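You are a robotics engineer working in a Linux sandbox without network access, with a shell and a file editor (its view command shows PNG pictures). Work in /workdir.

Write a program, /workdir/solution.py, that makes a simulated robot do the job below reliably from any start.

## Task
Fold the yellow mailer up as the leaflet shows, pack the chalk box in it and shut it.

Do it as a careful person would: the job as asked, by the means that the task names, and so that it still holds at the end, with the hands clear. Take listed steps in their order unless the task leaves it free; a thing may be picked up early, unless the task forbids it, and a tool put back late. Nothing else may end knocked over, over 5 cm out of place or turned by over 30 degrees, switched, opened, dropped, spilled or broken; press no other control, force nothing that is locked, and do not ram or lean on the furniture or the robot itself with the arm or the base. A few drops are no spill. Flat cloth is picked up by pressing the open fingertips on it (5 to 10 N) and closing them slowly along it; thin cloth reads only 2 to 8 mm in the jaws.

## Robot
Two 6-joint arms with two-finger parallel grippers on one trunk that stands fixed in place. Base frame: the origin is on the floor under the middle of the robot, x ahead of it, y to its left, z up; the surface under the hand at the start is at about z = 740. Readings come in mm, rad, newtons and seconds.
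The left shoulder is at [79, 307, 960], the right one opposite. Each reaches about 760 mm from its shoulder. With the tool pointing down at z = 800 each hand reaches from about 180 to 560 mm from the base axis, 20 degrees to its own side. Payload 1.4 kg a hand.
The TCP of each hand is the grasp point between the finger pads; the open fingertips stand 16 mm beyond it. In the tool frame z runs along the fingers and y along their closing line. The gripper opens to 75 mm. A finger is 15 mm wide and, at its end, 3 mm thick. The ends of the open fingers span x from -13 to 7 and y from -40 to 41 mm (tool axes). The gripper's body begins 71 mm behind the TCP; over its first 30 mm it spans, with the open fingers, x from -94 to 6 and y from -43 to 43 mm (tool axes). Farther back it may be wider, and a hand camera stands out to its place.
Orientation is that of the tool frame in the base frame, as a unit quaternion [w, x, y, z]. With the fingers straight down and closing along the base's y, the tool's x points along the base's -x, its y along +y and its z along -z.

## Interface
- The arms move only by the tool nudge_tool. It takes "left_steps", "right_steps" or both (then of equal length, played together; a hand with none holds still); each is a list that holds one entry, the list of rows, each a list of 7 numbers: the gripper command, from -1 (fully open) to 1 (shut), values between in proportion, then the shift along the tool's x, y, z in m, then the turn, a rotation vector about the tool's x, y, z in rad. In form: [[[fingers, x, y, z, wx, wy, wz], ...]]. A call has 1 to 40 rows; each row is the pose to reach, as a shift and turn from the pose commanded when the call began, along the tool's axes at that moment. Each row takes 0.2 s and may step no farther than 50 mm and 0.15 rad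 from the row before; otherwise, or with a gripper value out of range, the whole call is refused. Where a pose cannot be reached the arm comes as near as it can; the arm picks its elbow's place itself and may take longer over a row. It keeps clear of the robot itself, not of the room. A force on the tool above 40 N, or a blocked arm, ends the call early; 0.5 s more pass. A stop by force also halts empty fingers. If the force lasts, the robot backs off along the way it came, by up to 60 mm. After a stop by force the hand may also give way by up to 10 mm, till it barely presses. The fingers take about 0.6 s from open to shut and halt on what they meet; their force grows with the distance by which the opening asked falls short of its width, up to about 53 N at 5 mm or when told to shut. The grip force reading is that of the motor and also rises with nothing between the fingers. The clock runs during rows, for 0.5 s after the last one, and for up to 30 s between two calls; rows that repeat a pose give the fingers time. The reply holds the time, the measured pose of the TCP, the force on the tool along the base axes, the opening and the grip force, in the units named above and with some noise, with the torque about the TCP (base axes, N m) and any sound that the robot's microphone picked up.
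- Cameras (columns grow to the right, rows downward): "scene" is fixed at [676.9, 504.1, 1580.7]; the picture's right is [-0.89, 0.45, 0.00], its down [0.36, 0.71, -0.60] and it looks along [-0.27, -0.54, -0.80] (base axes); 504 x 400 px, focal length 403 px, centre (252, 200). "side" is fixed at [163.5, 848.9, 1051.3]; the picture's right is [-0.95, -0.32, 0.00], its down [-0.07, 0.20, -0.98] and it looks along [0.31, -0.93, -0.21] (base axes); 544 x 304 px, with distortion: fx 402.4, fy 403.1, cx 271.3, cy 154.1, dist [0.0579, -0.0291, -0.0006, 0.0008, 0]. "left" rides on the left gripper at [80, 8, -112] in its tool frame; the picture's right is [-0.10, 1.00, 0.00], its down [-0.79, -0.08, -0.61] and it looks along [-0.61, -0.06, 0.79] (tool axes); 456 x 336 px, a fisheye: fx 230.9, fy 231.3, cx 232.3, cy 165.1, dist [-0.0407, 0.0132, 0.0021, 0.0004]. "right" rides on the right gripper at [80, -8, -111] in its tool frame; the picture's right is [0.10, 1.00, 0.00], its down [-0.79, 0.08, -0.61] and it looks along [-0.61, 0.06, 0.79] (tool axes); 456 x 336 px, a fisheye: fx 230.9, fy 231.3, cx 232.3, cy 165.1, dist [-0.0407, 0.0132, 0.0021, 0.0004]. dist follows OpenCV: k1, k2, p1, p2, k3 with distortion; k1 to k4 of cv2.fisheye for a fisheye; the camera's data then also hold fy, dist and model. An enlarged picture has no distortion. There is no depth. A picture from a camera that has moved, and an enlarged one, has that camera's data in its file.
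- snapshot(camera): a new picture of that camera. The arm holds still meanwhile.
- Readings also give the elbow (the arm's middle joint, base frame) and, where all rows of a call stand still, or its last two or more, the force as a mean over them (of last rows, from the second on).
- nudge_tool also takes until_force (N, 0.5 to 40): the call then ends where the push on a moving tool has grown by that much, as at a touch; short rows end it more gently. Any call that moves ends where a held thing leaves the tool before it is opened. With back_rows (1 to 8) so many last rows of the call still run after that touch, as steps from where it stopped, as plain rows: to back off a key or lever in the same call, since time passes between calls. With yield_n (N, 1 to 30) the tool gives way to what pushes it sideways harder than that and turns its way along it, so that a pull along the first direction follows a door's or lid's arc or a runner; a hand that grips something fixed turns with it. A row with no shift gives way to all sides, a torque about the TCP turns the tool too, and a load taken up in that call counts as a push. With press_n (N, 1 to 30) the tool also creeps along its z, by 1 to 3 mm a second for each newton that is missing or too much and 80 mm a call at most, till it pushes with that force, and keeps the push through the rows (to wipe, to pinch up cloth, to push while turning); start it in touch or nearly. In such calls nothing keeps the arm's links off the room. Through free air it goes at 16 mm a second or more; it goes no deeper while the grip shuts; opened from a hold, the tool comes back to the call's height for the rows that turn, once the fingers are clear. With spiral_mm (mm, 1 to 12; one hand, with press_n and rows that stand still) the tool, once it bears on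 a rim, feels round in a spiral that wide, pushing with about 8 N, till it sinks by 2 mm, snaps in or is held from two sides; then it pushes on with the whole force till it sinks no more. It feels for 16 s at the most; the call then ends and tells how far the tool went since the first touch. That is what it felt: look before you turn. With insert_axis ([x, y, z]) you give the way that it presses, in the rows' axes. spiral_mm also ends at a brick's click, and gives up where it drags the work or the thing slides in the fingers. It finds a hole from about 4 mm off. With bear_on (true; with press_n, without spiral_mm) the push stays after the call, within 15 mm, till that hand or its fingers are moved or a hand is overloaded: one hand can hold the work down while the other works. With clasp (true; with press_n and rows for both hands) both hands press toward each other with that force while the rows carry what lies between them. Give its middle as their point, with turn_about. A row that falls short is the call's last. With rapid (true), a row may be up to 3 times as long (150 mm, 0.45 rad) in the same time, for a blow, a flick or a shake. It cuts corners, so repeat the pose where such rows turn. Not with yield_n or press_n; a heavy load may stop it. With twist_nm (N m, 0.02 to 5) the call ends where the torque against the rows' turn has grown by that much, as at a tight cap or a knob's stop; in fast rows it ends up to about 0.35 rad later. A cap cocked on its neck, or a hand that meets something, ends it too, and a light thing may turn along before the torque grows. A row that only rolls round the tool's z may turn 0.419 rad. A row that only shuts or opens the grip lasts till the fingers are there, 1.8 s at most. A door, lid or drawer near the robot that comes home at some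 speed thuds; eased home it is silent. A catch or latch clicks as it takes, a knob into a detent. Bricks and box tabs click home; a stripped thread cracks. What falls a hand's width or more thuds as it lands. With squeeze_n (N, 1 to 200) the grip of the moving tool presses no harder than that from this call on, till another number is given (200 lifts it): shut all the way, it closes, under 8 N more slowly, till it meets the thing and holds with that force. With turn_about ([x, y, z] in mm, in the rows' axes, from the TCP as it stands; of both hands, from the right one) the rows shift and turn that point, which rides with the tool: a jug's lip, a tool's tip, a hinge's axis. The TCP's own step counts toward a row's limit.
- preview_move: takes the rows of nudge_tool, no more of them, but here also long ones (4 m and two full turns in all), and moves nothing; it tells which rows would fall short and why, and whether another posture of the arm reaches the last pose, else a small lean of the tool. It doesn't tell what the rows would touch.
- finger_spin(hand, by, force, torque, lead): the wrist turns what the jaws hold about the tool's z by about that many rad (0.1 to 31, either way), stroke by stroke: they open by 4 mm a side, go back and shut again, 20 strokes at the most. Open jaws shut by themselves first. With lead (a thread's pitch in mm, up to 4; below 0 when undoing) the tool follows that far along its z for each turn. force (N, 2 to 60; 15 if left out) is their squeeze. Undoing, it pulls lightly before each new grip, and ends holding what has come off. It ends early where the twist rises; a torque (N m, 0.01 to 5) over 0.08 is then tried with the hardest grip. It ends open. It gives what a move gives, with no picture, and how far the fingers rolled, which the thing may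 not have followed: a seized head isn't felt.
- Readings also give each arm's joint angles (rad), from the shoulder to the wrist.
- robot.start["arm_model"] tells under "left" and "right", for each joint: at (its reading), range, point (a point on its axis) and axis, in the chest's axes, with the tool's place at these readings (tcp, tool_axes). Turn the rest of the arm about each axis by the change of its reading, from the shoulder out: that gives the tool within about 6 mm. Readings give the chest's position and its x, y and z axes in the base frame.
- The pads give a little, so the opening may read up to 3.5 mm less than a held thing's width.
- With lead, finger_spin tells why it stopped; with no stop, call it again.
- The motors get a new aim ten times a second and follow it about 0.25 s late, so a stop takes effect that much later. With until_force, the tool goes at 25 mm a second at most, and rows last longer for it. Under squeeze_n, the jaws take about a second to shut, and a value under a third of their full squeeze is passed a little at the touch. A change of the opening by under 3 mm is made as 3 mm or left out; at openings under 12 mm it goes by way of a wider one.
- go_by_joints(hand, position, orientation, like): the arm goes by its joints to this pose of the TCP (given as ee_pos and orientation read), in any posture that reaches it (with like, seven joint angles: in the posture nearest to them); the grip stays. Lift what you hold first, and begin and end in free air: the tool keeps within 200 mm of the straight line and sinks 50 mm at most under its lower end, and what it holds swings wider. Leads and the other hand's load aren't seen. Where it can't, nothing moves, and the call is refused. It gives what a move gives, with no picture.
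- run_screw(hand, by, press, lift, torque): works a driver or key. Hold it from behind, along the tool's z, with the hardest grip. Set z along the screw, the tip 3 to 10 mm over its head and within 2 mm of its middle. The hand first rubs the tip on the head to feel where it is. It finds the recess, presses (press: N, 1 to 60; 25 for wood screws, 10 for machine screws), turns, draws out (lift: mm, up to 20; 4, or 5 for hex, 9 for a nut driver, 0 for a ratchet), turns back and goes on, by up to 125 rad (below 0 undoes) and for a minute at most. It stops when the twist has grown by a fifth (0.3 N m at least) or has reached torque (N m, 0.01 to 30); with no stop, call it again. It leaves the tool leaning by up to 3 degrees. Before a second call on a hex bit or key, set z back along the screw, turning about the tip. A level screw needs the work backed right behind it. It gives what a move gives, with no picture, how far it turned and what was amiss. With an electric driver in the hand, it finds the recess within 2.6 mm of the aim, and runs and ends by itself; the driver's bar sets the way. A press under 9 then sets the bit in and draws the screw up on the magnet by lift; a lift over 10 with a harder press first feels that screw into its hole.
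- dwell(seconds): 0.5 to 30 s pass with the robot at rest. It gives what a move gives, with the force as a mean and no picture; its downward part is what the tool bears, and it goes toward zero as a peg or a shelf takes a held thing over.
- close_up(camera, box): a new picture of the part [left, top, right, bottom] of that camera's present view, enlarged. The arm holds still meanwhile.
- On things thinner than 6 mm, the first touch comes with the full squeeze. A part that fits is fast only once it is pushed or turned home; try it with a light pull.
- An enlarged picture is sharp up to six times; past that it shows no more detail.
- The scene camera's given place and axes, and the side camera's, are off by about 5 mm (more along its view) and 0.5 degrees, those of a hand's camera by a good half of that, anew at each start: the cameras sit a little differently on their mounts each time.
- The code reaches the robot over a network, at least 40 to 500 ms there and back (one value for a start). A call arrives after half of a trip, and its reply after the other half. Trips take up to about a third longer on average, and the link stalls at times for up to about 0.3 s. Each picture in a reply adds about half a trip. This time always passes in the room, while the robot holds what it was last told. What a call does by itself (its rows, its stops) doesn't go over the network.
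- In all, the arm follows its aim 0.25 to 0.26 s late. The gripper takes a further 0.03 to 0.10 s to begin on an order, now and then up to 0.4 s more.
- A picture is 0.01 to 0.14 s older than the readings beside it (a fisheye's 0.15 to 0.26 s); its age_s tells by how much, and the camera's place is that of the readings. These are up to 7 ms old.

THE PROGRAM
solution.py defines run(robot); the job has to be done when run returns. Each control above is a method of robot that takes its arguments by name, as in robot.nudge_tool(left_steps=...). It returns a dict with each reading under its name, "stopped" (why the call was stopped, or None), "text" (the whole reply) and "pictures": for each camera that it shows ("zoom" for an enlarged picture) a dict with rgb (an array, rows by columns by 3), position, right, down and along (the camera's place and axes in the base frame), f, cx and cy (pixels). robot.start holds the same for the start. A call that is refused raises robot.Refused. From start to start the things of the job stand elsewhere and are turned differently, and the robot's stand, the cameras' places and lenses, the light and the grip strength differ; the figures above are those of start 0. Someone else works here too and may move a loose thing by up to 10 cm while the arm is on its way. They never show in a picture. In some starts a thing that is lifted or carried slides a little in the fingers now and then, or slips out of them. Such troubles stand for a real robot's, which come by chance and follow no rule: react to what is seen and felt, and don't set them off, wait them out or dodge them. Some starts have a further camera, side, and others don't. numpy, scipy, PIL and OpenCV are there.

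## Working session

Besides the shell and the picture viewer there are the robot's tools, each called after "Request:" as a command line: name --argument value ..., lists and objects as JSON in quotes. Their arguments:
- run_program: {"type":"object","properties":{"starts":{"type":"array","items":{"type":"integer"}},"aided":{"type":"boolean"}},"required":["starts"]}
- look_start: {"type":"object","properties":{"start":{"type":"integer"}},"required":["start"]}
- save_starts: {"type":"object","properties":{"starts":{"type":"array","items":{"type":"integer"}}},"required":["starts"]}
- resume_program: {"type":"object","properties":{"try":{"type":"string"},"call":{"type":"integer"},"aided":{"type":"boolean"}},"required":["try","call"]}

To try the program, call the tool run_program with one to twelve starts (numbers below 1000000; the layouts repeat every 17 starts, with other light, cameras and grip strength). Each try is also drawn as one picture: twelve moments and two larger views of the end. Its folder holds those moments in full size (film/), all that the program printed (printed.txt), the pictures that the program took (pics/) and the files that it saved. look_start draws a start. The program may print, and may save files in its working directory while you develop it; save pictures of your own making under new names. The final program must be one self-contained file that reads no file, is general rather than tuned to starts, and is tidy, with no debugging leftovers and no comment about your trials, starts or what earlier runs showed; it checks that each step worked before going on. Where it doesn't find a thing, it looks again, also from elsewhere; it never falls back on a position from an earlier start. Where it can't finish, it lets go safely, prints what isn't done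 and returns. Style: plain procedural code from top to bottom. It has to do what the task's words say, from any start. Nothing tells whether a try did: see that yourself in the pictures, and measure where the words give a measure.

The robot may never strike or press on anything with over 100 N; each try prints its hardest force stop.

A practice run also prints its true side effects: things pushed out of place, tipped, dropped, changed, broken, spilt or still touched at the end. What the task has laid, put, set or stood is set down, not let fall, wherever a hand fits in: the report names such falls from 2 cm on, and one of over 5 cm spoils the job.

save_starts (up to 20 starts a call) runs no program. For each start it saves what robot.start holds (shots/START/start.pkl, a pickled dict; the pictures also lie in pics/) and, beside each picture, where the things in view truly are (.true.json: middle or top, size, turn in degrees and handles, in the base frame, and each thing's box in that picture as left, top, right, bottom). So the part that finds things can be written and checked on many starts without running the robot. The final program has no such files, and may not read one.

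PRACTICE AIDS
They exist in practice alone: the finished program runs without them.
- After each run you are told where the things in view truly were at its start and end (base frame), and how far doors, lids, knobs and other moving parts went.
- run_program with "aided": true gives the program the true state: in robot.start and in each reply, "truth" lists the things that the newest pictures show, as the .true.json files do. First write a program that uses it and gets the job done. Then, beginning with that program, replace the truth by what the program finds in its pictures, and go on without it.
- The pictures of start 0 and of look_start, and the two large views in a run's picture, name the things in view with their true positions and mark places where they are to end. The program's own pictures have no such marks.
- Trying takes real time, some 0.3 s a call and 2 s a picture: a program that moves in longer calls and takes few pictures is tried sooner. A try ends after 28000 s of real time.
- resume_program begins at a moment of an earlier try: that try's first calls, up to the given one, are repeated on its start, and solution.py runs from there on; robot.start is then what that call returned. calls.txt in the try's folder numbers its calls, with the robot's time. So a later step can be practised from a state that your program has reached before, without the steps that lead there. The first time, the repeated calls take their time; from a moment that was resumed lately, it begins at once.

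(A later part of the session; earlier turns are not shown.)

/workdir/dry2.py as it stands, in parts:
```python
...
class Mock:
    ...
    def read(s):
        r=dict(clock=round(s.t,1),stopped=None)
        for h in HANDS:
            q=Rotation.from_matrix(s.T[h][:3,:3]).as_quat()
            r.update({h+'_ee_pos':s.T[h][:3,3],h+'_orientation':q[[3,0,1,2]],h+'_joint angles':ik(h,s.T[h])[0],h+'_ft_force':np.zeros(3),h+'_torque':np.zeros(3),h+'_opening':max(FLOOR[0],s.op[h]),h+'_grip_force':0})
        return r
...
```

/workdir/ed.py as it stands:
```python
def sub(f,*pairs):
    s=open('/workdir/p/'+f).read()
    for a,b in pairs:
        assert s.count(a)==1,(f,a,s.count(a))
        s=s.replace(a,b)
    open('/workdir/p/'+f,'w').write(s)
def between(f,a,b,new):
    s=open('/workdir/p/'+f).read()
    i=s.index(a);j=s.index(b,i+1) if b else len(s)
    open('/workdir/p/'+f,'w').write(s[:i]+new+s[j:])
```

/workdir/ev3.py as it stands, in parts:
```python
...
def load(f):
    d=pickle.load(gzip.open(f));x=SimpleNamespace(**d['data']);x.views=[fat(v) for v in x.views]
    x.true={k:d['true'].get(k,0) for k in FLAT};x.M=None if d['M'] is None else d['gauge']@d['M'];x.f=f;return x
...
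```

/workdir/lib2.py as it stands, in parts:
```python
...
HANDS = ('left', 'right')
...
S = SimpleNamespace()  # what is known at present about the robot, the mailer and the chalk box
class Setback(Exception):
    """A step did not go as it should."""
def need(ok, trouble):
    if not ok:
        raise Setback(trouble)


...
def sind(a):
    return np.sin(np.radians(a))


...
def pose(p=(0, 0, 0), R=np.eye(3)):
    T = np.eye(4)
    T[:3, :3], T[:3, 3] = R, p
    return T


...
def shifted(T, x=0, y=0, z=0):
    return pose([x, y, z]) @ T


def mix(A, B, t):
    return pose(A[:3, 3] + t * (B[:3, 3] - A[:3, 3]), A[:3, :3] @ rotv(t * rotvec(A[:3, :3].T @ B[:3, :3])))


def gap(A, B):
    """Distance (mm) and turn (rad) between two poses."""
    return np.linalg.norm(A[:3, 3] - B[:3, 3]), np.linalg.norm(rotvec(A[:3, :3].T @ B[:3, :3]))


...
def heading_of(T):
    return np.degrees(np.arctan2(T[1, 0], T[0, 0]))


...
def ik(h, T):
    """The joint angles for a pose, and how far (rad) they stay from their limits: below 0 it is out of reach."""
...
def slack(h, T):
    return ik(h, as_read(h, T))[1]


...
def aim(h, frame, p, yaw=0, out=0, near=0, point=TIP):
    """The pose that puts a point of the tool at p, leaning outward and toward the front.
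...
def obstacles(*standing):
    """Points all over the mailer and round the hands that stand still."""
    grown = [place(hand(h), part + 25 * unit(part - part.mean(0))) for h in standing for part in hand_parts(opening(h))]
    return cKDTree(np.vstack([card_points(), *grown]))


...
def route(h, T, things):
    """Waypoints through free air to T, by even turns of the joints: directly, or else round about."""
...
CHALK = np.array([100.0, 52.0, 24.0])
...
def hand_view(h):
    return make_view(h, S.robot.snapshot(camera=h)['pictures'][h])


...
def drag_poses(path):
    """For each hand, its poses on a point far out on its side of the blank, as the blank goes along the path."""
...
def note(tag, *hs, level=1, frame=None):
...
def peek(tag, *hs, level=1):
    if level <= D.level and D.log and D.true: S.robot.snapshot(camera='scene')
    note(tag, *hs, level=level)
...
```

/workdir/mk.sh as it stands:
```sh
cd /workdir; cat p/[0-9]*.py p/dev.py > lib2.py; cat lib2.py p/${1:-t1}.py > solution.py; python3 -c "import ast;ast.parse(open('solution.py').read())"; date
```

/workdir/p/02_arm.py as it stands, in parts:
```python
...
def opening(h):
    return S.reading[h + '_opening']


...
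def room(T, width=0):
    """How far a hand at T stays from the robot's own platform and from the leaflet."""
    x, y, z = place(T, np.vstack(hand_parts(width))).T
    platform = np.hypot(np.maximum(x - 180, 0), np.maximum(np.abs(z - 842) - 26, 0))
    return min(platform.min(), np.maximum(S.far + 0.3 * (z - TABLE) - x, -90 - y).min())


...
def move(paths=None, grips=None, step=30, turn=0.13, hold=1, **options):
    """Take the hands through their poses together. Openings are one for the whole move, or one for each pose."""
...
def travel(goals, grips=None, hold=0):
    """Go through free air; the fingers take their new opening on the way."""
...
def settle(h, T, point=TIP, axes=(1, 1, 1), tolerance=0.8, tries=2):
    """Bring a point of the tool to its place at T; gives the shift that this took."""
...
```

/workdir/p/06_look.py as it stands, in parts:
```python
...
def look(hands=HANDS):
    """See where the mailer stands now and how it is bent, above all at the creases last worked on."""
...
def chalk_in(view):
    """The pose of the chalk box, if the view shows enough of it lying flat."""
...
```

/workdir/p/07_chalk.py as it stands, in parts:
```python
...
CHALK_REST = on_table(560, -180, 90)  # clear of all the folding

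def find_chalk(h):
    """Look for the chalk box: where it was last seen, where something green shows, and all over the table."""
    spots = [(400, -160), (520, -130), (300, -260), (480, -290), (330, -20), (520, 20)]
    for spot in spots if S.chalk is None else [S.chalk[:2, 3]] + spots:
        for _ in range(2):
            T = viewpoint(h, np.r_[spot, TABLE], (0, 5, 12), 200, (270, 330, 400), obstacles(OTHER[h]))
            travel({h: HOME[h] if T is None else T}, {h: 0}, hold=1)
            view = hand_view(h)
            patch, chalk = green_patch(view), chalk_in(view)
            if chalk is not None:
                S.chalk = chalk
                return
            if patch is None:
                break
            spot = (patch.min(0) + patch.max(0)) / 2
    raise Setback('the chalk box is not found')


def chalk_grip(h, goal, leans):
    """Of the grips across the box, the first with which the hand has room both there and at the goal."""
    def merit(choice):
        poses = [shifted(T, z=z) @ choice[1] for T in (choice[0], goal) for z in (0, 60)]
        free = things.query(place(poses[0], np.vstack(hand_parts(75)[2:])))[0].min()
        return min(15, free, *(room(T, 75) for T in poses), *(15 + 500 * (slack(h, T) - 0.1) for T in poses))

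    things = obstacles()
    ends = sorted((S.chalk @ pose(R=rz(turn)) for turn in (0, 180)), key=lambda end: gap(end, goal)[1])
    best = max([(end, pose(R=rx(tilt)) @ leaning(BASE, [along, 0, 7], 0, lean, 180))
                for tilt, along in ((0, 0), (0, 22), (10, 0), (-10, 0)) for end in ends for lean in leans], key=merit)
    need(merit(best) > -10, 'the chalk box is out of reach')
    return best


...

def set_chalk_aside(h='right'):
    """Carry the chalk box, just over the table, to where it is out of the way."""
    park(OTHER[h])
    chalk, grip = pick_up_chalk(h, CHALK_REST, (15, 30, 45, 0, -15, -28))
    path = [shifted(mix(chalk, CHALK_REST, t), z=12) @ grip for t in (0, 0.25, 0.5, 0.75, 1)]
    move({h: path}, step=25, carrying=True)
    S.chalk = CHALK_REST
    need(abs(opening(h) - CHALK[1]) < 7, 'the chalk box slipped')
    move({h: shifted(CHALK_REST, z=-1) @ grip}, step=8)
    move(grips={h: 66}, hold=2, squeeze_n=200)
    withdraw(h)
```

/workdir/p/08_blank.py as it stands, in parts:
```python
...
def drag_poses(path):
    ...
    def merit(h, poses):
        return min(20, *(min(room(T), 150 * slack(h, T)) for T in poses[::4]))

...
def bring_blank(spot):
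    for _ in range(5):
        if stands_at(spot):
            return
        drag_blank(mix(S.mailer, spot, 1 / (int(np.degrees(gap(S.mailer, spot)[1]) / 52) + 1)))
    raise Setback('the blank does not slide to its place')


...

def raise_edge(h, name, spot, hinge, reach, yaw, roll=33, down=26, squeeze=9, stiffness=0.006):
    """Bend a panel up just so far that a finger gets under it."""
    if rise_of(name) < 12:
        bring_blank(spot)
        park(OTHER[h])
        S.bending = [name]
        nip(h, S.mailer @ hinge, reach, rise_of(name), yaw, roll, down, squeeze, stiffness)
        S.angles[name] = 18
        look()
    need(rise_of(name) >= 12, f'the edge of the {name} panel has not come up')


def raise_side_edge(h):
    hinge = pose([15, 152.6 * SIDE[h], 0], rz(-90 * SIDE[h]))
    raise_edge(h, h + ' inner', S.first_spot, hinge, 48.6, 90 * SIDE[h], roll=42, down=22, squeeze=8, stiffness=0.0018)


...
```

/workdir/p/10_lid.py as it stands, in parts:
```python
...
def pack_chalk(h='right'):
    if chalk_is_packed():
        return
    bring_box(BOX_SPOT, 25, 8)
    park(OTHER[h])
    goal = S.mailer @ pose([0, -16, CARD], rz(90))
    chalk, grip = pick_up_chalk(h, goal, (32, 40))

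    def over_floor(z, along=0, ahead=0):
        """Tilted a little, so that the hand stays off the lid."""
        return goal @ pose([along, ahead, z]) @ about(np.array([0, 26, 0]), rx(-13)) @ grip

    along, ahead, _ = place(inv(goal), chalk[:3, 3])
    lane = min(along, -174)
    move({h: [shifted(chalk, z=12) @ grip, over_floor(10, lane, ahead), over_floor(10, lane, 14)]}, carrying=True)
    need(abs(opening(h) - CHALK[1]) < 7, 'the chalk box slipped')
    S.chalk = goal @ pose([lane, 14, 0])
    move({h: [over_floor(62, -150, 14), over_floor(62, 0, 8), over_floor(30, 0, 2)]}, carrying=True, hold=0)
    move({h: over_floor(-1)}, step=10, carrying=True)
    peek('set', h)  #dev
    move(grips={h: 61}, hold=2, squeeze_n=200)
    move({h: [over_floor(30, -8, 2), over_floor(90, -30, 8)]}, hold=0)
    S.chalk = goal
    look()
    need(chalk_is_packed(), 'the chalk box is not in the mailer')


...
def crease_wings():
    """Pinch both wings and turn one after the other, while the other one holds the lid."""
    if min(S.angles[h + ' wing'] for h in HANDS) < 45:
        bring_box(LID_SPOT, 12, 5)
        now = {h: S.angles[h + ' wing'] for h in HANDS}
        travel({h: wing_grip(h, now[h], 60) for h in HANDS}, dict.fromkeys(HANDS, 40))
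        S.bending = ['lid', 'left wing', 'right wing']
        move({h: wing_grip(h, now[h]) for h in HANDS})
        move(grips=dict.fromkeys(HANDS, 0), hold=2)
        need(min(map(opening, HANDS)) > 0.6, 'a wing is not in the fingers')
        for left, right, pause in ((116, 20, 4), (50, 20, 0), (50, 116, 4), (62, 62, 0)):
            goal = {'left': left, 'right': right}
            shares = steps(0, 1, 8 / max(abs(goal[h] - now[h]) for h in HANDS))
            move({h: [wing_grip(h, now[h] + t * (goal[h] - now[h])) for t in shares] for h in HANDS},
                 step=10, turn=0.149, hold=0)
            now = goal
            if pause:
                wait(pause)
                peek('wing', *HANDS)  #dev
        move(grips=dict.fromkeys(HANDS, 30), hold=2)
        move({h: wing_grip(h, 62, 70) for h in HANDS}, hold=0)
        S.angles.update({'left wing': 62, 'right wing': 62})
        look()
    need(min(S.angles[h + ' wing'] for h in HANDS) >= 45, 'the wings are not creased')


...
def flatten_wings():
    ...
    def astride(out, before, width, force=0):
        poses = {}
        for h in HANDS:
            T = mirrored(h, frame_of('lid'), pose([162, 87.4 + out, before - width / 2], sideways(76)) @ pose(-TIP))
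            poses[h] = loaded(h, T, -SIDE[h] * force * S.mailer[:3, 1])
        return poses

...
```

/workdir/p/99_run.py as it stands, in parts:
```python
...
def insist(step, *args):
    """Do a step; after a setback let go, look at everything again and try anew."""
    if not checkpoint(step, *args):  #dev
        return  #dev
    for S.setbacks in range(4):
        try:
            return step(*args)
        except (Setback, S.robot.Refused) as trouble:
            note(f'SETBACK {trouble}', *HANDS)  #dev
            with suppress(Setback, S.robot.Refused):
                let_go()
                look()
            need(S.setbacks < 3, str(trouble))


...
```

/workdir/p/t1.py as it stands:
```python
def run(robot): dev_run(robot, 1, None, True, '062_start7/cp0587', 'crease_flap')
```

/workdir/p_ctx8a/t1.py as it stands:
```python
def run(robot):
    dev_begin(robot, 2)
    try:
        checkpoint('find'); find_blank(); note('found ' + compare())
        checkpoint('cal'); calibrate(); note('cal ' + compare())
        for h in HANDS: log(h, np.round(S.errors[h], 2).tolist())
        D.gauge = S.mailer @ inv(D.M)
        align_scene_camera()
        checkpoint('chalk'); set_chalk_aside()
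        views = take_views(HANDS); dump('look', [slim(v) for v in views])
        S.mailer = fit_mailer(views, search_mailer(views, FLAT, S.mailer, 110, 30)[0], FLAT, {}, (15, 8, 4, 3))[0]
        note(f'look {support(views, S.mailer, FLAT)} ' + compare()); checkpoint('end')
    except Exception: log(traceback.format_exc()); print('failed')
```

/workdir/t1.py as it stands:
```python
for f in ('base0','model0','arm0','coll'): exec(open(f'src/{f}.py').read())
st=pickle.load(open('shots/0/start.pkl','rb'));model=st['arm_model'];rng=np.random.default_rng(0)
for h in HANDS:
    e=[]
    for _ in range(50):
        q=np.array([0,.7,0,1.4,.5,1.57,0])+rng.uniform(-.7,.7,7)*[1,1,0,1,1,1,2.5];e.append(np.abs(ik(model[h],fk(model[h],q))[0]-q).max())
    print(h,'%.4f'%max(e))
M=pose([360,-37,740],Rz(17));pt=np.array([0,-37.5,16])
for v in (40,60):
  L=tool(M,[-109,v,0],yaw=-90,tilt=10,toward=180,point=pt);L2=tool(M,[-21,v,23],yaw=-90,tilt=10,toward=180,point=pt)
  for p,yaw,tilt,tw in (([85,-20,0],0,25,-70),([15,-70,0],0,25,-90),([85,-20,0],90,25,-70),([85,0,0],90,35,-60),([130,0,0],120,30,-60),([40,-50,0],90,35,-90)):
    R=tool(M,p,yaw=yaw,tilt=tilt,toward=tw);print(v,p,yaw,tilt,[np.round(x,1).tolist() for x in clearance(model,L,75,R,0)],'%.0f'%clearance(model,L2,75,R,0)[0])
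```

```bash
cd /workdir; python3 - <<'E'
from ed import *
between('07_chalk.py','    find_chalk(h)\n    for _ in range(4):','def set_chalk_aside','''    find_chalk(h)
    for _ in range(6):
        chalk, grip = chalk_grip(h, goal, leans)
        travel({h: shifted(chalk, z=55) @ grip}, {h: 75}, hold=2)
        seen = chalk_in(hand_view(h))
        note(f'over chalk {None if seen is None else seen[:2, 3] - chalk[:2, 3]}', h)  #dev
        if seen is None:
            find_chalk(h)
        elif gap(seen, chalk)[0] > 6 or abs(sind(heading_of(seen) - heading_of(chalk))) > 0.1:
            S.chalk = seen
        else:
            break
    else:
        raise Setback('the chalk box is not under the hand')
    shift = settle(h, shifted(chalk, z=55) @ grip, tries=1)
    move({h: shift @ shifted(chalk, z=26) @ grip}, step=12, hold=0)
    move({h: shift @ chalk @ grip}, step=5)
    move(grips={h: 0}, squeeze_n=20)
    note('gripped', h)  #dev
    need(abs(opening(h) - CHALK[1]) < 7, 'the chalk box is not in the fingers')
    return chalk, grip


''')
sub('07_chalk.py',("[along, 0, 7]","[along, 0, 8]"),("mix(chalk, CHALK_REST, t), z=12)","mix(chalk, CHALK_REST, t), z=16)"),
 ("move({h: shifted(CHALK_REST, z=-1) @ grip}, step=8)","move({h: CHALK_REST @ grip}, step=5)"))
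sub('10_lid.py',("shifted(chalk, z=12) @ grip, over_floor(10, lane, ahead), over_floor(10, lane, 14)","shifted(chalk, z=16) @ grip, over_floor(14, lane, ahead), over_floor(14, lane, 14)"),
 ("over_floor(62, -150, 14), over_floor(62, 0, 8), over_floor(30, 0, 2)","over_floor(66, -150, 14), over_floor(66, 0, 8), over_floor(30, 0, 2)"),
 ("move({h: over_floor(-1)}, step=10, carrying=True)","move({h: over_floor(2)}, step=6, carrying=True)"),
 ("pose([162, 87.4 + out","pose([158, 87.4 + out"),
 ("""        move(grips=dict.fromkeys(HANDS, 0), hold=2)
        peek('flat'""","""        move(grips=dict.fromkeys(HANDS, 0), hold=0)
        peek('flat'"""))
sub('02_arm.py',("""    return min(platform.min(), np.maximum""","""    shoulders = np.hypot(np.hypot(x - 79, np.abs(y) - 307), np.maximum(z - 1030, 0)) - 50
    return min(platform.min(), shoulders.min(), np.maximum"""),("stays from the robot's own platform and from the leaflet","stays from the robot's own platform and shoulders, and from the leaflet"))
sub('08_blank.py',("down=26, squeeze=9,","down=26, squeeze=11,"),("down=22, squeeze=8,","down=23, squeeze=10,"))
sub('99_run.py',("range(4)","range(5)"),("S.setbacks < 3","S.setbacks < 4"))
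E
sh mk.sh; grep -h -A1 -B2 " set |" runs/062_start*/log.txt | grep -E "set|chalk now" | cut -c1-110 | head -12; cat d4.py | head -30
```

```text
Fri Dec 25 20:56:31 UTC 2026
   chalk now [408.0, -5.0, 793.0] -90.0 12
   chalk now [412.0, -4.0, 765.0] -90.0 13
1286 set | R[-2 -15 15] F[0 -1 1] op51.7
   chalk now [414.0, -4.0, 754.0] -89.0 0
   chalk now [404.0, -6.0, 793.0] 92.0 13
   chalk now [410.0, -5.0, 766.0] 92.0 13
1530 set | R[-2 -15 16] F[1 -1 1] op51.6 | back=89
   chalk now [411.0, -5.0, 754.0] 92.0 0
   chalk now [399.0, -1.0, 792.0] 93.0 12
   chalk now [403.0, 2.0, 764.0] 93.0 13
1140 set | R[-4 -15 15] F[0 0 0] op51.8
   chalk now [406.0, 3.0, 754.0] 94.0 0
exec(open('dry2.py').read())
for load in (False,True):
    print('LOAD',load);fresh(on_table(310,35,4),load);S.setbacks=0;S.first_spot=S.mailer;S.chalk=CHALK_REST;PARKED[0]=True
    for h in HANDS: do(raise_side_edge,h,floor=62)
    do(raise_front_edge,floor=62);do(raise_flap_edge,floor=62);do(fold_front_wall);do(fold_back_wall)
    for h in HANDS: do(fold_ears,h)
    for h in HANDS: do(fold_side_wall,h)
    do(press_tabs_home,'left');PARKED[0]=False
    do(pack_chalk,floor=52)
    for f in (crease_wings,flatten_wings,lower_lid,tuck_flap): do(f)
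    print(S.robot.t)
```

```bash
cd /workdir; for s in 1 6; do sed -n '/== fold_front_wall/,/== fold_back_wall/p' runs/062_start$s/log.txt | grep -v -E "chalk now" | cut -c1-170; echo ---; done;  grep -h "front held" runs/062_start{2,4,7,8,9,11,12,14,20,22}/log.txt -A1 | grep -v "^--" | sed 's/|.*|.*|/|/' | cut -c1-120
```

```text
== fold_front_wall call 192 t 489 real 1326
506 hold | L[10 43 1] F[0 0 24]
510 look12 q0.94 M[366 31] 84 err[1.2 0.8] -0.2 
550 front held | L[9 43 1] F[0 0 25] | R[-18 -37 14] F[-2 1 8] | front=162 lfe=-74 rfe=-74
567 look13 q0.94 M[366 30] 84 err[0.6 0.7] -0.2 | front=97 lfe=-42 rfe=-42
== fold_back_wall call 233 t 567 real 1484
---
== fold_front_wall call 218 t 502 real 1384
517 hold | L[10 43 3] F[1 -1 24]
521 look13 q0.85 M[365 42] 86 err[1.6 -0.6] -0.2 li:72/23 flap:24/21
559 front held | L[8 44 3] F[0 -1 24] | R[-20 -36 13] F[-1 2 8] | front=160 lfe=-69 rfe=-69
574 look14 q0.91 M[363 41] 86 err[0.2 -0.2] -0.0 li:72/23 rbe:3/0 flap:24/21 | front=96 lfe=-39 rfe=-39
== fold_back_wall call 258 t 574 real 1536
---
572 front held | front=150 lfe=-29 rfe=-29
588 look16 q0.94 M[368 54] 86 err[-0.1 0.2] 0.2 | front=90 lfe=-14 rfe=-14
481 front held | front=150 lfe=-28 rfe=-28
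496 look12 q0.89 M[362 41] 87 err[0.6 0.9] 0.2 lt:2/-1 | front=89 lfe=-13 rfe=-13
597 front held | front=156 lfe=-53 rfe=-53
612 look15 q0.92 M[371 34] 83 err[0.7 0.2] 0.2 | front=93 lfe=-30 rfe=-30
494 front held | front=151 lfe=-31 rfe=-31
510 look12 q0.94 M[364 45] 87 err[0.3 0.7] -0.0 | front=90 lfe=-16 rfe=-16
558 front held | front=152 lfe=-38 rfe=-38
577 look12 q0.90 M[368 50] 87 err[-0.4 0.9] -0.0 li:52/23 | front=91 lfe=-22 rfe=-22
646 front held | front=152 lfe=-36 rfe=-36
664 look13 q0.94 M[366 28] 88 err[0.1 0.5] 0.0 ri:19/22 | front=91 lfe=-19 rfe=-19
534 front held | front=152 lfe=-37 rfe=-37
549 look14 q0.95 M[365 40] 86 err[0.1 -0.1] 0.2 li:28/24 | front=91 lfe=-20 rfe=-20
664 front held | front=150 lfe=-28 rfe=-28
683 look16 q0.94 M[358 58] 85 err[0.5 0.3] 0.2 | front=90 lfe=-14 rfe=-14
593 front held | front=150 lfe=-28 rfe=-28
610 look15 q0.94 M[362 33] 86 err[-0.1 0.1] 0.2 | front=90 lfe=-14 rfe=-14
537 front held | front=148 lfe=-27 rfe=-27
551 look15 q0.91 M[359 47] 86 err[0.3 -0.7] 0.2 lfe:-8/-13 ri:15/18 flap:24/20 | front=89 lfe=-13 rfe=-13
```

```bash
cd /workdir; grep -H -E "look[0-9]+ " runs/062_start*/log.txt | python3 -c "
import sys,re
for l in sys.stdin:
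    s=re.search(r'start(\d+)',l)[1];n=re.search(r'look(\d+) q([\d.-]+)',l)
    bad=[(k,a,b) for k,a,b in re.findall(r'(\w+):(-?\d+)/(-?\d+)',l) if abs(int(a)-int(b))>9 and k not in('lt','rt','flap','lid')]
    if bad or float(n[2])<.76: print(s,n[1],n[2],' '.join(f'{k}:{a}/{b}' for k,a,b in bad),end=' ; ')
"; cat lk3.py
```

```text
20 26 0.82 lw:33/0 ; 22 17 0.87 lbe:15/0 ; 4 13 0.89 li:44/22 ; 4 14 0.87 li:45/22 ; 4 15 0.90 li:45/22 ; 4 16 0.86 li:45/22 ; 4 17 0.90 li:44/22 ; 4 18 0.91 li:44/22 ; 4 19 0.90 li:44/22 ; 4 20 0.84 li:44/22 ; 4 21 0.91 li:44/22 ; 4 22 0.91 li:43/22 ; 4 23 0.85 li:43/22 ; 4 24 0.91 li:41/22 ; 4 25 0.91 li:41/22 ; 6 9 0.93 li:72/23 ; 6 10 0.93 li:72/23 ; 6 11 0.93 li:72/23 ; 6 12 0.94 li:72/23 ; 6 13 0.85 li:72/23 ; 6 14 0.91 li:72/23 ; 6 15 0.89 li:72/23 ; 6 16 0.86 li:72/23 ; 7 16 0.84 li:56/27 ; 7 17 0.89 li:56/27 ; 7 18 0.90 li:52/27 ; 8 14 0.92 lw:12/0 ; 8 15 0.93 lw:12/0 ; 8 16 0.93 lw:11/0 ; 8 17 0.93 lw:10/0 ; 9 7 0.92 li:46/23 ; 9 8 0.92 li:53/23 ; 9 9 0.93 li:52/23 ; 9 10 0.93 li:52/23 ; 9 11 0.85 li:52/23 ; 9 12 0.90 li:52/23 ; 9 13 0.89 li:52/23 ; 9 14 0.91 li:53/25 ; 9 15 0.90 li:53/25 ; 9 16 0.86 li:53/25 ; 9 17 0.89 lbe:-13/0 li:53/20 ; 9 18 0.88 lbe:-12/0 li:54/20 ; 9 19 0.89 lbe:-10/0 li:61/20 ; 9 20 0.85 li:61/20 ; 9 21 0.91 li:60/19 ; 9 22 0.89 li:60/19 ; 9 23 0.86 li:60/19 ; 9 24 0.90 li:60/19 ; 9 25 0.90 li:60/19 ; exec(open('ev.py').read())
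x=load(sys.argv[1]);name=sys.argv[2];M=fit_mailer(x.views,x.M,x.true,{},(4,3))[0];draw(x,M,x.true,'/tmp/a.png',1.0)
for a in range(*map(int,sys.argv[3:6])):
    A={**x.true,name:a};fo,mi=map(np.sum,support(x.views,M,A,3.5));print(a,round(fo),round(mi),round(yellow_covered(x.views,M,A)),end=' | ')
print(x.seen[2]['lid'],x.angles['lid'],x.true['lid'])
```

```bash
cd /workdir; python3 lk3.py runs/062_start6/look009.pkl "left inner" 12 84 10
```

```text
12 553 13 1622 | 22 553 13 1622 | 32 553 13 1622 | 42 553 13 1622 | 52 553 13 1622 | 62 553 13 1622 | 72 553 13 1622 | 82 554 13 1621 | 0.35573882030539394 0.558428836834821 0.0
```

View /tmp/a.png

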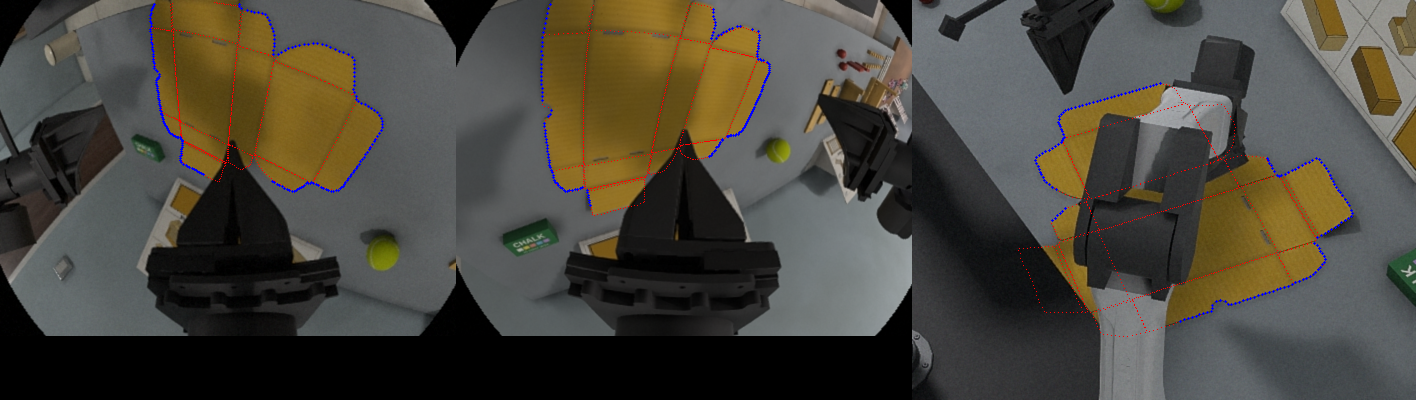

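```bash
cd /workdir; cat d6.py; sed -i 's/(crease_wings,flatten_wings,lower_lid,tuck_flap)/(crease_wings,crease_flap,flatten_wings,lower_lid,shut_lid)/' d4.py; timeout 500 python3 d4.py | cut -c1-230
```

```text
exec(open('dry2.py').read())
import json
B=[(0, (539, 382)), (1, (502, 519)), (2, (561, 467)), (3, (494, 399)), (4, (541, 548)), (5, (702, 390)), (6, (576, 427)), (7, (617, 444)), (8, (481, 458)), (9, (473, 413)), (10, (489, 476)), (11, (539, 447)), (12, (455, 500)), (13, (541, 476)), (14, (606, 544)), (15, (570, 439)), (16, (502, 491))]
for n in (1,15):
    T={}
    for f in glob.glob(f'shots/{n}/pics/*.true.json'):
        for t in json.load(open(f))['things']: T[t['name']]=t
    fresh(truth_mailer(list(T.values())));S.far=max(595,card_points()[:,0].max()+20);c=T['chalk box'];S.chalk=on_table(*c['centre'][:2],c['yaw'])
    BALLS=np.array([[*B[n][1],773]]);print(n,end=' ');PARKED[0]=False;do(set_chalk_aside,floor=52);S.first_spot=on_table(max(310,S.mailer[0,3]-30),45,4);PARKED[0]=True
    print(n,end=' ');do(bring_blank,S.first_spot);print(n,end=' ');do(bring_blank,WALLS_SPOT)
LOAD False
raise_side_edge ('left',) 23s 13c  
raise_side_edge ('right',) 25s 14c  
raise_front_edge  50s 26c  
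raise_flap_edge  26s 14c  
fold_front_wall  60s 33c arms=21@swing_wall:1306 1/1 L[-75, -43, -65] R[1, 43, -58] 
fold_back_wall  104s 52c l:ball=18@get_under:1351 [455 500] at[418. 480. 801.] tool[-115.   37. -135.] arms=40@swing_wall:1306 2/2 L[-50, -43, -58] R[-9, 43, -72] 
fold_ears ('left',) 92s 42c arms=44@fold_ear:1432 2/2 L[97, 0, -109] R[-2, 42, -78] 
fold_ears ('right',) 72s 34c r:chalk=8@fold_ear:1431 arms=43@fold_ear:1432 2/2 L[-2, -42, -84] R[97, 5, -109] 
fold_side_wall ('left',) 53s 29c arms=43@roll_side_wall:1503 3/3 L[-96, -69, -166] R[-90, 73, -165] 
fold_side_wall ('right',) 53s 29c arms=45@roll_side_wall:1503 3/3 L[-94, -70, -172] R[-92, 71, -163] 
press_tabs_home ('left',) 30s 10c  
pack_chalk  26s 12c  
crease_wings  52s 18c  
crease_flap  24s 9c  
flatten_wings  20s 7c  
lower_lid  26s 6c  
shut_lid  51s 21c l:far=10@tuck_flap:1733 
786.5000000000002
LOAD True
raise_side_edge ('left',) 24s 13c  
raise_side_edge ('right',) 26s 14c  
raise_front_edge  55s 26c  
raise_flap_edge  27s 14c  
fold_front_wall  63s 33c  
fold_back_wall  109s 52c  
fold_ears ('left',) 95s 42c  
fold_ears ('right',) 74s 34c  
fold_side_wall ('left',) 66s 29c  
fold_side_wall ('right',) 66s 29c  
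press_tabs_home ('left',) 39s 10c  
pack_chalk  26s 12c  
crease_wings  52s 18c  
crease_flap  27s 9c  
flatten_wings  20s 7c  
lower_lid  27s 6c  
shut_lid  54s 21c  
849.2999999999997
```

```bash
cd /workdir; sed -i 's/for n in (1,15):/for n in range(17):/; s/S.first_spot=on_table(max(310,S.mailer\[0,3\]-30),45,4)/S.first_spot=on_table(np.clip(S.mailer[0,3]-30,310,345),35,4)/; s/;print(n,end=. .);do(bring_blank,WALLS_SPOT)//' d6.py; timeout 560 python3 d6.py | cut -c1-200; cat d6.py | tail -2; sed -n '/^def calibrate/,$p' p/05_calib.py
```

```text
0 set_chalk_aside  17s 9c  
0 bring_blank  12s 6c  
1 set_chalk_aside  21s 9c  
1 bring_blank  16s 6c  
2 set_chalk_aside  16s 9c  
2 bring_blank  14s 6c  
3 set_chalk_aside  16s 9c  
3 bring_blank  13s 6c  
4 set_chalk_aside  17s 9c  
4 bring_blank  14s 6c  
5 set_chalk_aside  16s 9c  
5 bring_blank  16s 6c  
6 set_chalk_aside  16s 9c  
6 bring_blank  14s 6c  
7 set_chalk_aside  18s 9c  
7 bring_blank  14s 6c  
8 set_chalk_aside  19s 9c  
8 bring_blank  13s 6c  
9 set_chalk_aside  18s 9c  
9 bring_blank  13s 6c  
10 set_chalk_aside  18s 9c  
10 bring_blank  14s 6c  
11 set_chalk_aside  17s 9c  
11 bring_blank  14s 6c  
12 set_chalk_aside  19s 9c  
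12 bring_blank  15s 6c  
13 set_chalk_aside  18s 9c  
13 bring_blank  14s 6c  
14 set_chalk_aside  18s 9c  
14 bring_blank  17s 6c  
15 set_chalk_aside  18s 9c r:body=0@pick_up_chalk:1095 r:far=9@set_chalk_aside:1111 
15 bring_blank  13s 6c  
16 set_chalk_aside  17s 9c  
16 bring_blank  14s 6c  
    BALLS=np.array([[*B[n][1],773]]);print(n,end=' ');PARKED[0]=False;do(set_chalk_aside,floor=52);S.first_spot=on_table(np.clip(S.mailer[0,3]-30,310,345),35,4);PARKED[0]=True
    print(n,end=' ');do(bring_blank,S.first_spot)
def calibrate():
    before = S.errors
    try:
        survey, misfits = survey_blank()
        note(f'survey {len(survey.sightings)} misfits {misfits.round(0).astype(int)}')  #dev
        dump('survey', survey)  #dev
        need((misfits < 8).sum() > max(7, 0.75 * len(survey.sightings)), 'the views of the blank do not agree')
    except Setback:
        S.errors = before
        raise
    S.surveys.append(survey)
    S.mailer = survey.mailer
```

```bash
cd /workdir; cat > /tmp/x.py <<'E'
exec(open('lib2.py').read())
name,s,d=pickle.load(gzip.open(glob.glob('runs/062_start14/cp0043*')[0]));vars(S).update(s)
print(S.mailer[:2,3],heading_of(S.mailer),S.first_spot[:2,3])
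P=drag_poses([mix(S.mailer,S.first_spot,t/8) for t in range(9)])
for h in HANDS:
    print(h,P[h][0][:3,3],P[h][0][:3,2],[round(slack(h,T),2) for T in P[h]],slack(h,shifted(P[h][0],z=70)),ik(h,S.aim[h]))
    w=route(h,shifted(P[h][0],z=70),obstacles());print([round(slack(h,T),2) for T in w])
E
python3 /tmp/x.py
```

```text
[431.2 266.6] -21.152795914285342 [345.  35.]
left [463.9 415.8 757.4] [ 0.  -0.2 -1. ] [np.float64(0.66), np.float64(0.76), np.float64(0.84), np.float64(0.92), np.float64(0.99), np.float64(1.06), np.float64(0.96), np.float64(0.89), np.float64(0.83)] 0.4558496197835835 (array([-0.1,  0. ,  0. ,  1.8,  1.3,  1.6, -0.1]), np.float64(0.26324749378457724))
[np.float64(0.31), np.float64(0.36), np.float64(0.41), np.float64(0.46)]
right [398.5 117.4 757.4] [ 0.   0.2 -1. ] [np.float64(0.34), np.float64(0.64), np.float64(0.75), np.float64(0.83), np.float64(0.89), np.float64(0.95), np.float64(0.99), np.float64(1.02), np.float64(1.05)] -1.0691034922618148 (array([-0.1,  1.1,  0. ,  0.9,  1.1,  0.8, -1.6]), np.float64(0.3962172125075316))
[np.float64(0.38), np.float64(0.36), np.float64(0.34), np.float64(0.32), np.float64(0.3), np.float64(0.28), np.float64(0.26), np.float64(0.24), np.float64(0.22), np.float64(-1.07)]
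```

```bash
cd /workdir; python3 - <<'E'
from ed import *
sub('08_blank.py',("for T in poses[::4]))","for T in poses[::4] + [shifted(poses[0], z=70)]))"))
E
echo "def run(robot): dev_run(robot, 1, None, True)" > p/t1.py; sh mk.sh; python3 /tmp/x.py | tail -2 | cut -c1-250 | sed 's/np.float64//g'; python3 -m pyflakes solution.py 2>&1 | head
```

```text
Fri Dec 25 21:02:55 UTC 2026
right [394.7 113.9 755.8] [ 0.2  0.4 -0.9] [(1.13), (1.2), (1.26), (1.22), (1.12), (1.03), (0.96), (0.89), (0.84)] 1.1211771915498339 (array([-0.1,  1.1,  0. , 
[(0.46), (0.53), (0.59), (0.66), (0.73), (0.79), (0.86), (0.92), (0.99), (1.06), (1.12)]
python3.13: No module named pyflakes
```

Request:
run_program --starts '[34,27,30,32,33,18,19,21,28,31,26,37]' --aided true

```text
start 34: the program ran to its end; ended at 1416 s after 616 calls; force stops 0; side effects: none; picture: runs/067_start34/film.png
truly, at the start (base frame, mm): yellow mailer middle [360.0, -37.0, 741.0], turned -73.0 degrees; chalk box middle [449.0, -312.0, 752.0], turned -96.0 degrees; yellow mailer inside top [363.0, -36.0, 742.0], turned -73.0 degrees; yellow mailer right inner wall middle [413.0, -207.0, 741.0], turned to 0.0 degrees (shut 90.0, open 0.0); yellow mailer right front ear middle [318.0, -173.0, 741.0], turned to -0.0 degrees (shut 90.0, open 0.0); yellow mailer right wall top middle [404.0, -180.0, 741.0], turned to 0.0 degrees (shut 90.0, open 0.0); yellow mailer right outer wall middle [396.0, -153.0, 741.0], turned to 0.0 degrees (shut 90.0, open 0.0); yellow mailer left front ear middle [248.0, 52.0, 741.0], turned to -0.0 degrees (shut 90.0, open 0.0); yellow mailer left outer wall middle [323.0, 80.0, 741.0], turned to 0.0 degrees (shut 90.0, open 0.0); yellow mailer front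 wall middle [282.0, -61.0, 741.0], turned to 0.0 degrees (shut 90.0, open 0.0); yellow mailer left wall top middle [315.0, 107.0, 741.0], turned to 0.0 degrees (shut 90.0, open 0.0); yellow mailer left inner wall middle [307.0, 133.0, 741.0], turned to 0.0 degrees (shut 90.0, open 0.0); yellow mailer right back ear middle [471.0, -125.0, 741.0], turned to 0.0 degrees (shut 90.0, open 0.0); yellow mailer left back ear middle [401.0, 100.0, 741.0], turned to 0.0 degrees (shut 90.0, open 0.0); yellow mailer back wall middle [438.0, -12.0, 741.0], turned to -0.0 degrees (shut 90.0, open 0.0); yellow mailer right lid wing middle [549.0, -90.0, 741.0], turned to 0.0 degrees (shut 90.0, open 0.0)
truly, at the end (base frame, mm): yellow mailer middle [401.0, 6.0, 741.0], turned -91.0 degrees; chalk box middle [407.0, -12.0, 754.0], turned -89.0 degrees; yellow mailer inside top [405.0, 6.0, 742.0], turned -91.0 degrees; yellow mailer left wall top middle [403.0, 100.0, 793.0], turned to 87.2 degrees (shut 90.0, open 0.0); tennis ball middle [537.0, 387.0, 773.0], turned 82.0 degrees; yellow mailer right wall top middle [400.0, -87.0, 793.0], turned to 90.4 degrees (shut 90.0, open 0.0); yellow mailer left front ear middle [371.0, 101.0, 766.0], turned to 89.5 degrees (shut 90.0, open 0.0); yellow mailer left outer wall middle [403.0, 102.0, 767.0], turned to 89.5 degrees (shut 90.0, open 0.0); yellow mailer right front ear middle [368.0, -87.0, 766.0], turned to 89.5 degrees (shut 90.0, open 0.0); yellow mailer left inner wall middle [403.0, 97.0, 768.0], turned to 92.0 degrees (shut 90.0, open 0.0); yellow mailer left lid wing middle [401.0, 93.0, 772.0], turned to 92.8 degrees (shut 90.0, open 0.0); yellow mailer right outer wall middle [400.0, -90.0, 767.0], turned to 89.5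 degrees (shut 90.0, open 0.0); yellow mailer right inner wall middle [400.0, -84.0, 767.0], turned to 88.8 degrees (shut 90.0, open 0.0); yellow mailer right lid wing middle [398.0, -80.0, 772.0], turned to 93.1 degrees (shut 90.0, open 0.0); yellow mailer left back ear middle [434.0, 99.0, 765.0], turned to 89.5 degrees (shut 90.0, open 0.0); yellow mailer right back ear middle [431.0, -88.0, 765.0], turned to 89.5 degrees (shut 90.0, open 0.0)
truly, parts that move: yellow mailer right inner wall turns from 90 (shut) to 0 (open) degrees: 0 at the start, -0.6 to 108.2 on the way, 88.8 at the end; yellow mailer right front ear turns from 90 (shut) to 0 (open) degrees: -0 at the start, -48.2 to 148.8 on the way, 89.5 at the end; yellow mailer right wall top turns from 90 (shut) to 0 (open) degrees: 0 at the start, -1.5 to 93.2 on the way, 90.4 at the end; yellow mailer right outer wall turns from 90 (shut) to 0 (open) degrees: 0 at the start, -0.2 to 90.5 on the way, 89.5 at the end; yellow mailer left front ear turns from 90 (shut) to 0 (open) degrees: -0 at the start, -48.2 to 148.5 on the way, 89.5 at the end; yellow mailer left outer wall turns from 90 (shut) to 0 (open) degrees: 0 at the start, -0.2 to 90.4 on the way, 89.5 at the end; yellow mailer front wall turns from 90 (shut) to 0 (open) degrees: 0 at the start, 0 to 153.9 on the way, 89.1 at the end; yellow mailer left wall top turns from 90 (shut) to 0 (open) degrees: 0 at the start, -1 to 88.9 on the way, 87.2 at the end
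The chalk box is packed and the mailer is shut.

start 27: the program ran to its end; ended at 1609 s after 726 calls; force stops 0; side effects: none; picture: runs/067_start27/film.png
truly, at the start (base frame, mm): yellow mailer middle [362.0, 154.0, 741.0], turned -51.0 degrees; chalk box middle [484.0, -80.0, 752.0], turned -121.0 degrees; yellow mailer inside top [365.0, 157.0, 742.0], turned -51.0 degrees; yellow mailer left outer wall middle [285.0, 249.0, 741.0], turned to 0.0 degrees (shut 90.0, open 0.0); yellow mailer left back ear middle [350.0, 296.0, 741.0], turned to 0.0 degrees (shut 90.0, open 0.0); yellow mailer left wall top middle [267.0, 271.0, 741.0], turned to 0.0 degrees (shut 90.0, open 0.0); yellow mailer back wall middle [426.0, 206.0, 741.0], turned to -0.0 degrees (shut 90.0, open 0.0); yellow mailer left inner wall middle [250.0, 292.0, 741.0], turned to 0.0 degrees (shut 90.0, open 0.0); yellow mailer left front ear middle [225.0, 195.0, 741.0], turned to -0.0 degrees (shut 90.0, open 0.0); yellow mailer front wall middle [299.0, 103.0, 741.0], turned to 0.0 degrees (shut 90.0, open 0.0); yellow mailer left lid wing middle [423.0, 341.0, 741.0], turned to 0.0 degrees (shut 90.0, open 0.0); yellow mailer lid middle [488.0, 257.0, 741.0], turned to -0.0 degrees (shut 90.0, open 0.0); yellow mailer right outer wall middle [439.0, 60.0, 741.0], turned to 0.0 degrees (shut 90.0, open 0.0); yellow mailer right back ear middle [499.0, 114.0, 741.0], turned to 0.0 degrees (shut 90.0, open 0.0); yellow mailer right front ear middle [374.0, 12.0, 741.0], turned to -0.0 degrees (shut 90.0, open 0.0); yellow mailer right wall top middle [457.0, 38.0, 741.0], turned to 0.0 degrees (shut 90.0, open 0.0)
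truly, at the end (base frame, mm): yellow mailer middle [423.0, -4.0, 741.0], turned -92.0 degrees; chalk box middle [565.0, -185.0, 752.0], turned -90.0 degrees; yellow mailer inside top [427.0, -4.0, 742.0], turned -92.0 degrees; yellow mailer right inner wall middle [418.0, -180.0, 751.0], turned to 22.7 degrees (shut 90.0, open 0.0); yellow mailer left wall top middle [426.0, 125.0, 784.0], turned to 31.2 degrees (shut 90.0, open 0.0); tennis ball middle [487.0, 478.0, 773.0], turned 55.0 degrees; yellow mailer right lid wing middle [487.0, -112.0, 849.0], turned to 0.2 degrees (shut 90.0, open 0.0); yellow mailer left inner wall middle [425.0, 101.0, 796.0], turned to 76.2 degrees (shut 90.0, open 0.0); yellow mailer left lid wing middle [493.0, 101.0, 849.0], turned to 0.3 degrees (shut 90.0, open 0.0); yellow mailer right wall top middle [419.0, -154.0, 741.0], turned to 0.0 degrees (shut 90.0, open 0.0); yellow mailer left front ear middle [393.0, 91.0, 766.0], turned to 89.2 degrees (shut 90.0, open 0.0); yellow mailer left outer wall middle [426.0, 108.0, 762.0], turned to 51.8 degrees (shut 90.0, open 0.0); yellow mailer right front ear middle [388.0, -95.0, 766.0], turned to 92.4 degrees (shut 90.0, open 0.0); yellow mailer right outer wall middle [419.0, -126.0, 741.0], turned to 0.0 degrees (shut 90.0, open 0.0); yellow mailer right back ear middle [454.0, -99.0, 768.0], turned to 87.5 degrees (shut 90.0, open 0.0); yellow mailer left back ear middle [459.0, 89.0, 768.0], turned to 88.3 degrees (shut 90.0, open 0.0)
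truly, parts that move: yellow mailer left outer wall turns from 90 (shut) to 0 (open) degrees: 0 at the start, -0.2 to 90.6 on the way, 51.8 at the end; yellow mailer left back ear turns from 90 (shut) to 0 (open) degrees: 0 at the start, -7.8 to 148.8 on the way, 88.3 at the end; yellow mailer left wall top turns from 90 (shut) to 0 (open) degrees: 0 at the start, -0.9 to 55.8 on the way, 31.2 at the end; yellow mailer back wall turns from 90 (shut) to 0 (open) degrees: -0 at the start, -0.1 to 143.9 on the way, 84.9 at the end; yellow mailer left inner wall turns from 90 (shut) to 0 (open) degrees: 0 at the start, -0.5 to 127.8 on the way, 76.2 at the end; yellow mailer left front ear turns from 90 (shut) to 0 (open) degrees: -0 at the start, -69.6 to 155.2 on the way, 89.2 at the end; yellow mailer front wall turns from 90 (shut) to 0 (open) degrees: 0 at the start, -0.9 to 159.7 on the way, 87.8 at the end; yellow mailer left lid wing turns from 90 (shut) to 0 (open) degrees: 0 at the start, 0 to 0.6 on the way, 0.3 at the end
The job is not done: the left side wall is not locked

start 30: the program ran to its end; ended at 1514 s after 654 calls; force stops 0; side effects: none; picture: runs/067_start30/film.png
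truly, at the start (base frame, mm): yellow mailer middle [278.0, 150.0, 741.0], turned -81.0 degrees; chalk box middle [292.0, -92.0, 753.0], turned 59.0 degrees; yellow mailer inside top [282.0, 150.0, 742.0], turned -81.0 degrees; yellow mailer left back ear middle [340.0, 278.0, 741.0], turned to 0.0 degrees (shut 90.0, open 0.0); yellow mailer left lid wing middle [425.0, 280.0, 741.0], turned to 0.0 degrees (shut 90.0, open 0.0); yellow mailer left inner wall middle [252.0, 326.0, 741.0], turned to 0.0 degrees (shut 90.0, open 0.0); yellow mailer left wall top middle [256.0, 298.0, 741.0], turned to 0.0 degrees (shut 90.0, open 0.0); yellow mailer left outer wall middle [260.0, 270.0, 741.0], turned to -0.0 degrees (shut 90.0, open 0.0); yellow mailer back wall middle [359.0, 162.0, 741.0], turned to -0.0 degrees (shut 90.0, open 0.0); yellow mailer lid middle [439.0, 174.0, 741.0], turned to -0.0 degrees (shut 90.0, open 0.0); tennis ball middle [535.0, 476.0, 773.0], turned 71.0 degrees; yellow mailer left front ear middle [181.0, 255.0, 741.0], turned to -0.0 degrees (shut 90.0, open 0.0); yellow mailer tuck flap middle [516.0, 185.0, 741.0], turned to -0.0 degrees (shut 90.0, open 0.0); yellow mailer front wall middle [197.0, 138.0, 741.0], turned to 0.0 degrees (shut 90.0, open 0.0); yellow mailer right lid wing middle [457.0, 69.0, 741.0], turned to 0.0 degrees (shut 90.0, open 0.0); yellow mailer right back ear middle [375.0, 45.0, 741.0], turned to 0.0 degrees (shut 90.0, open 0.0)
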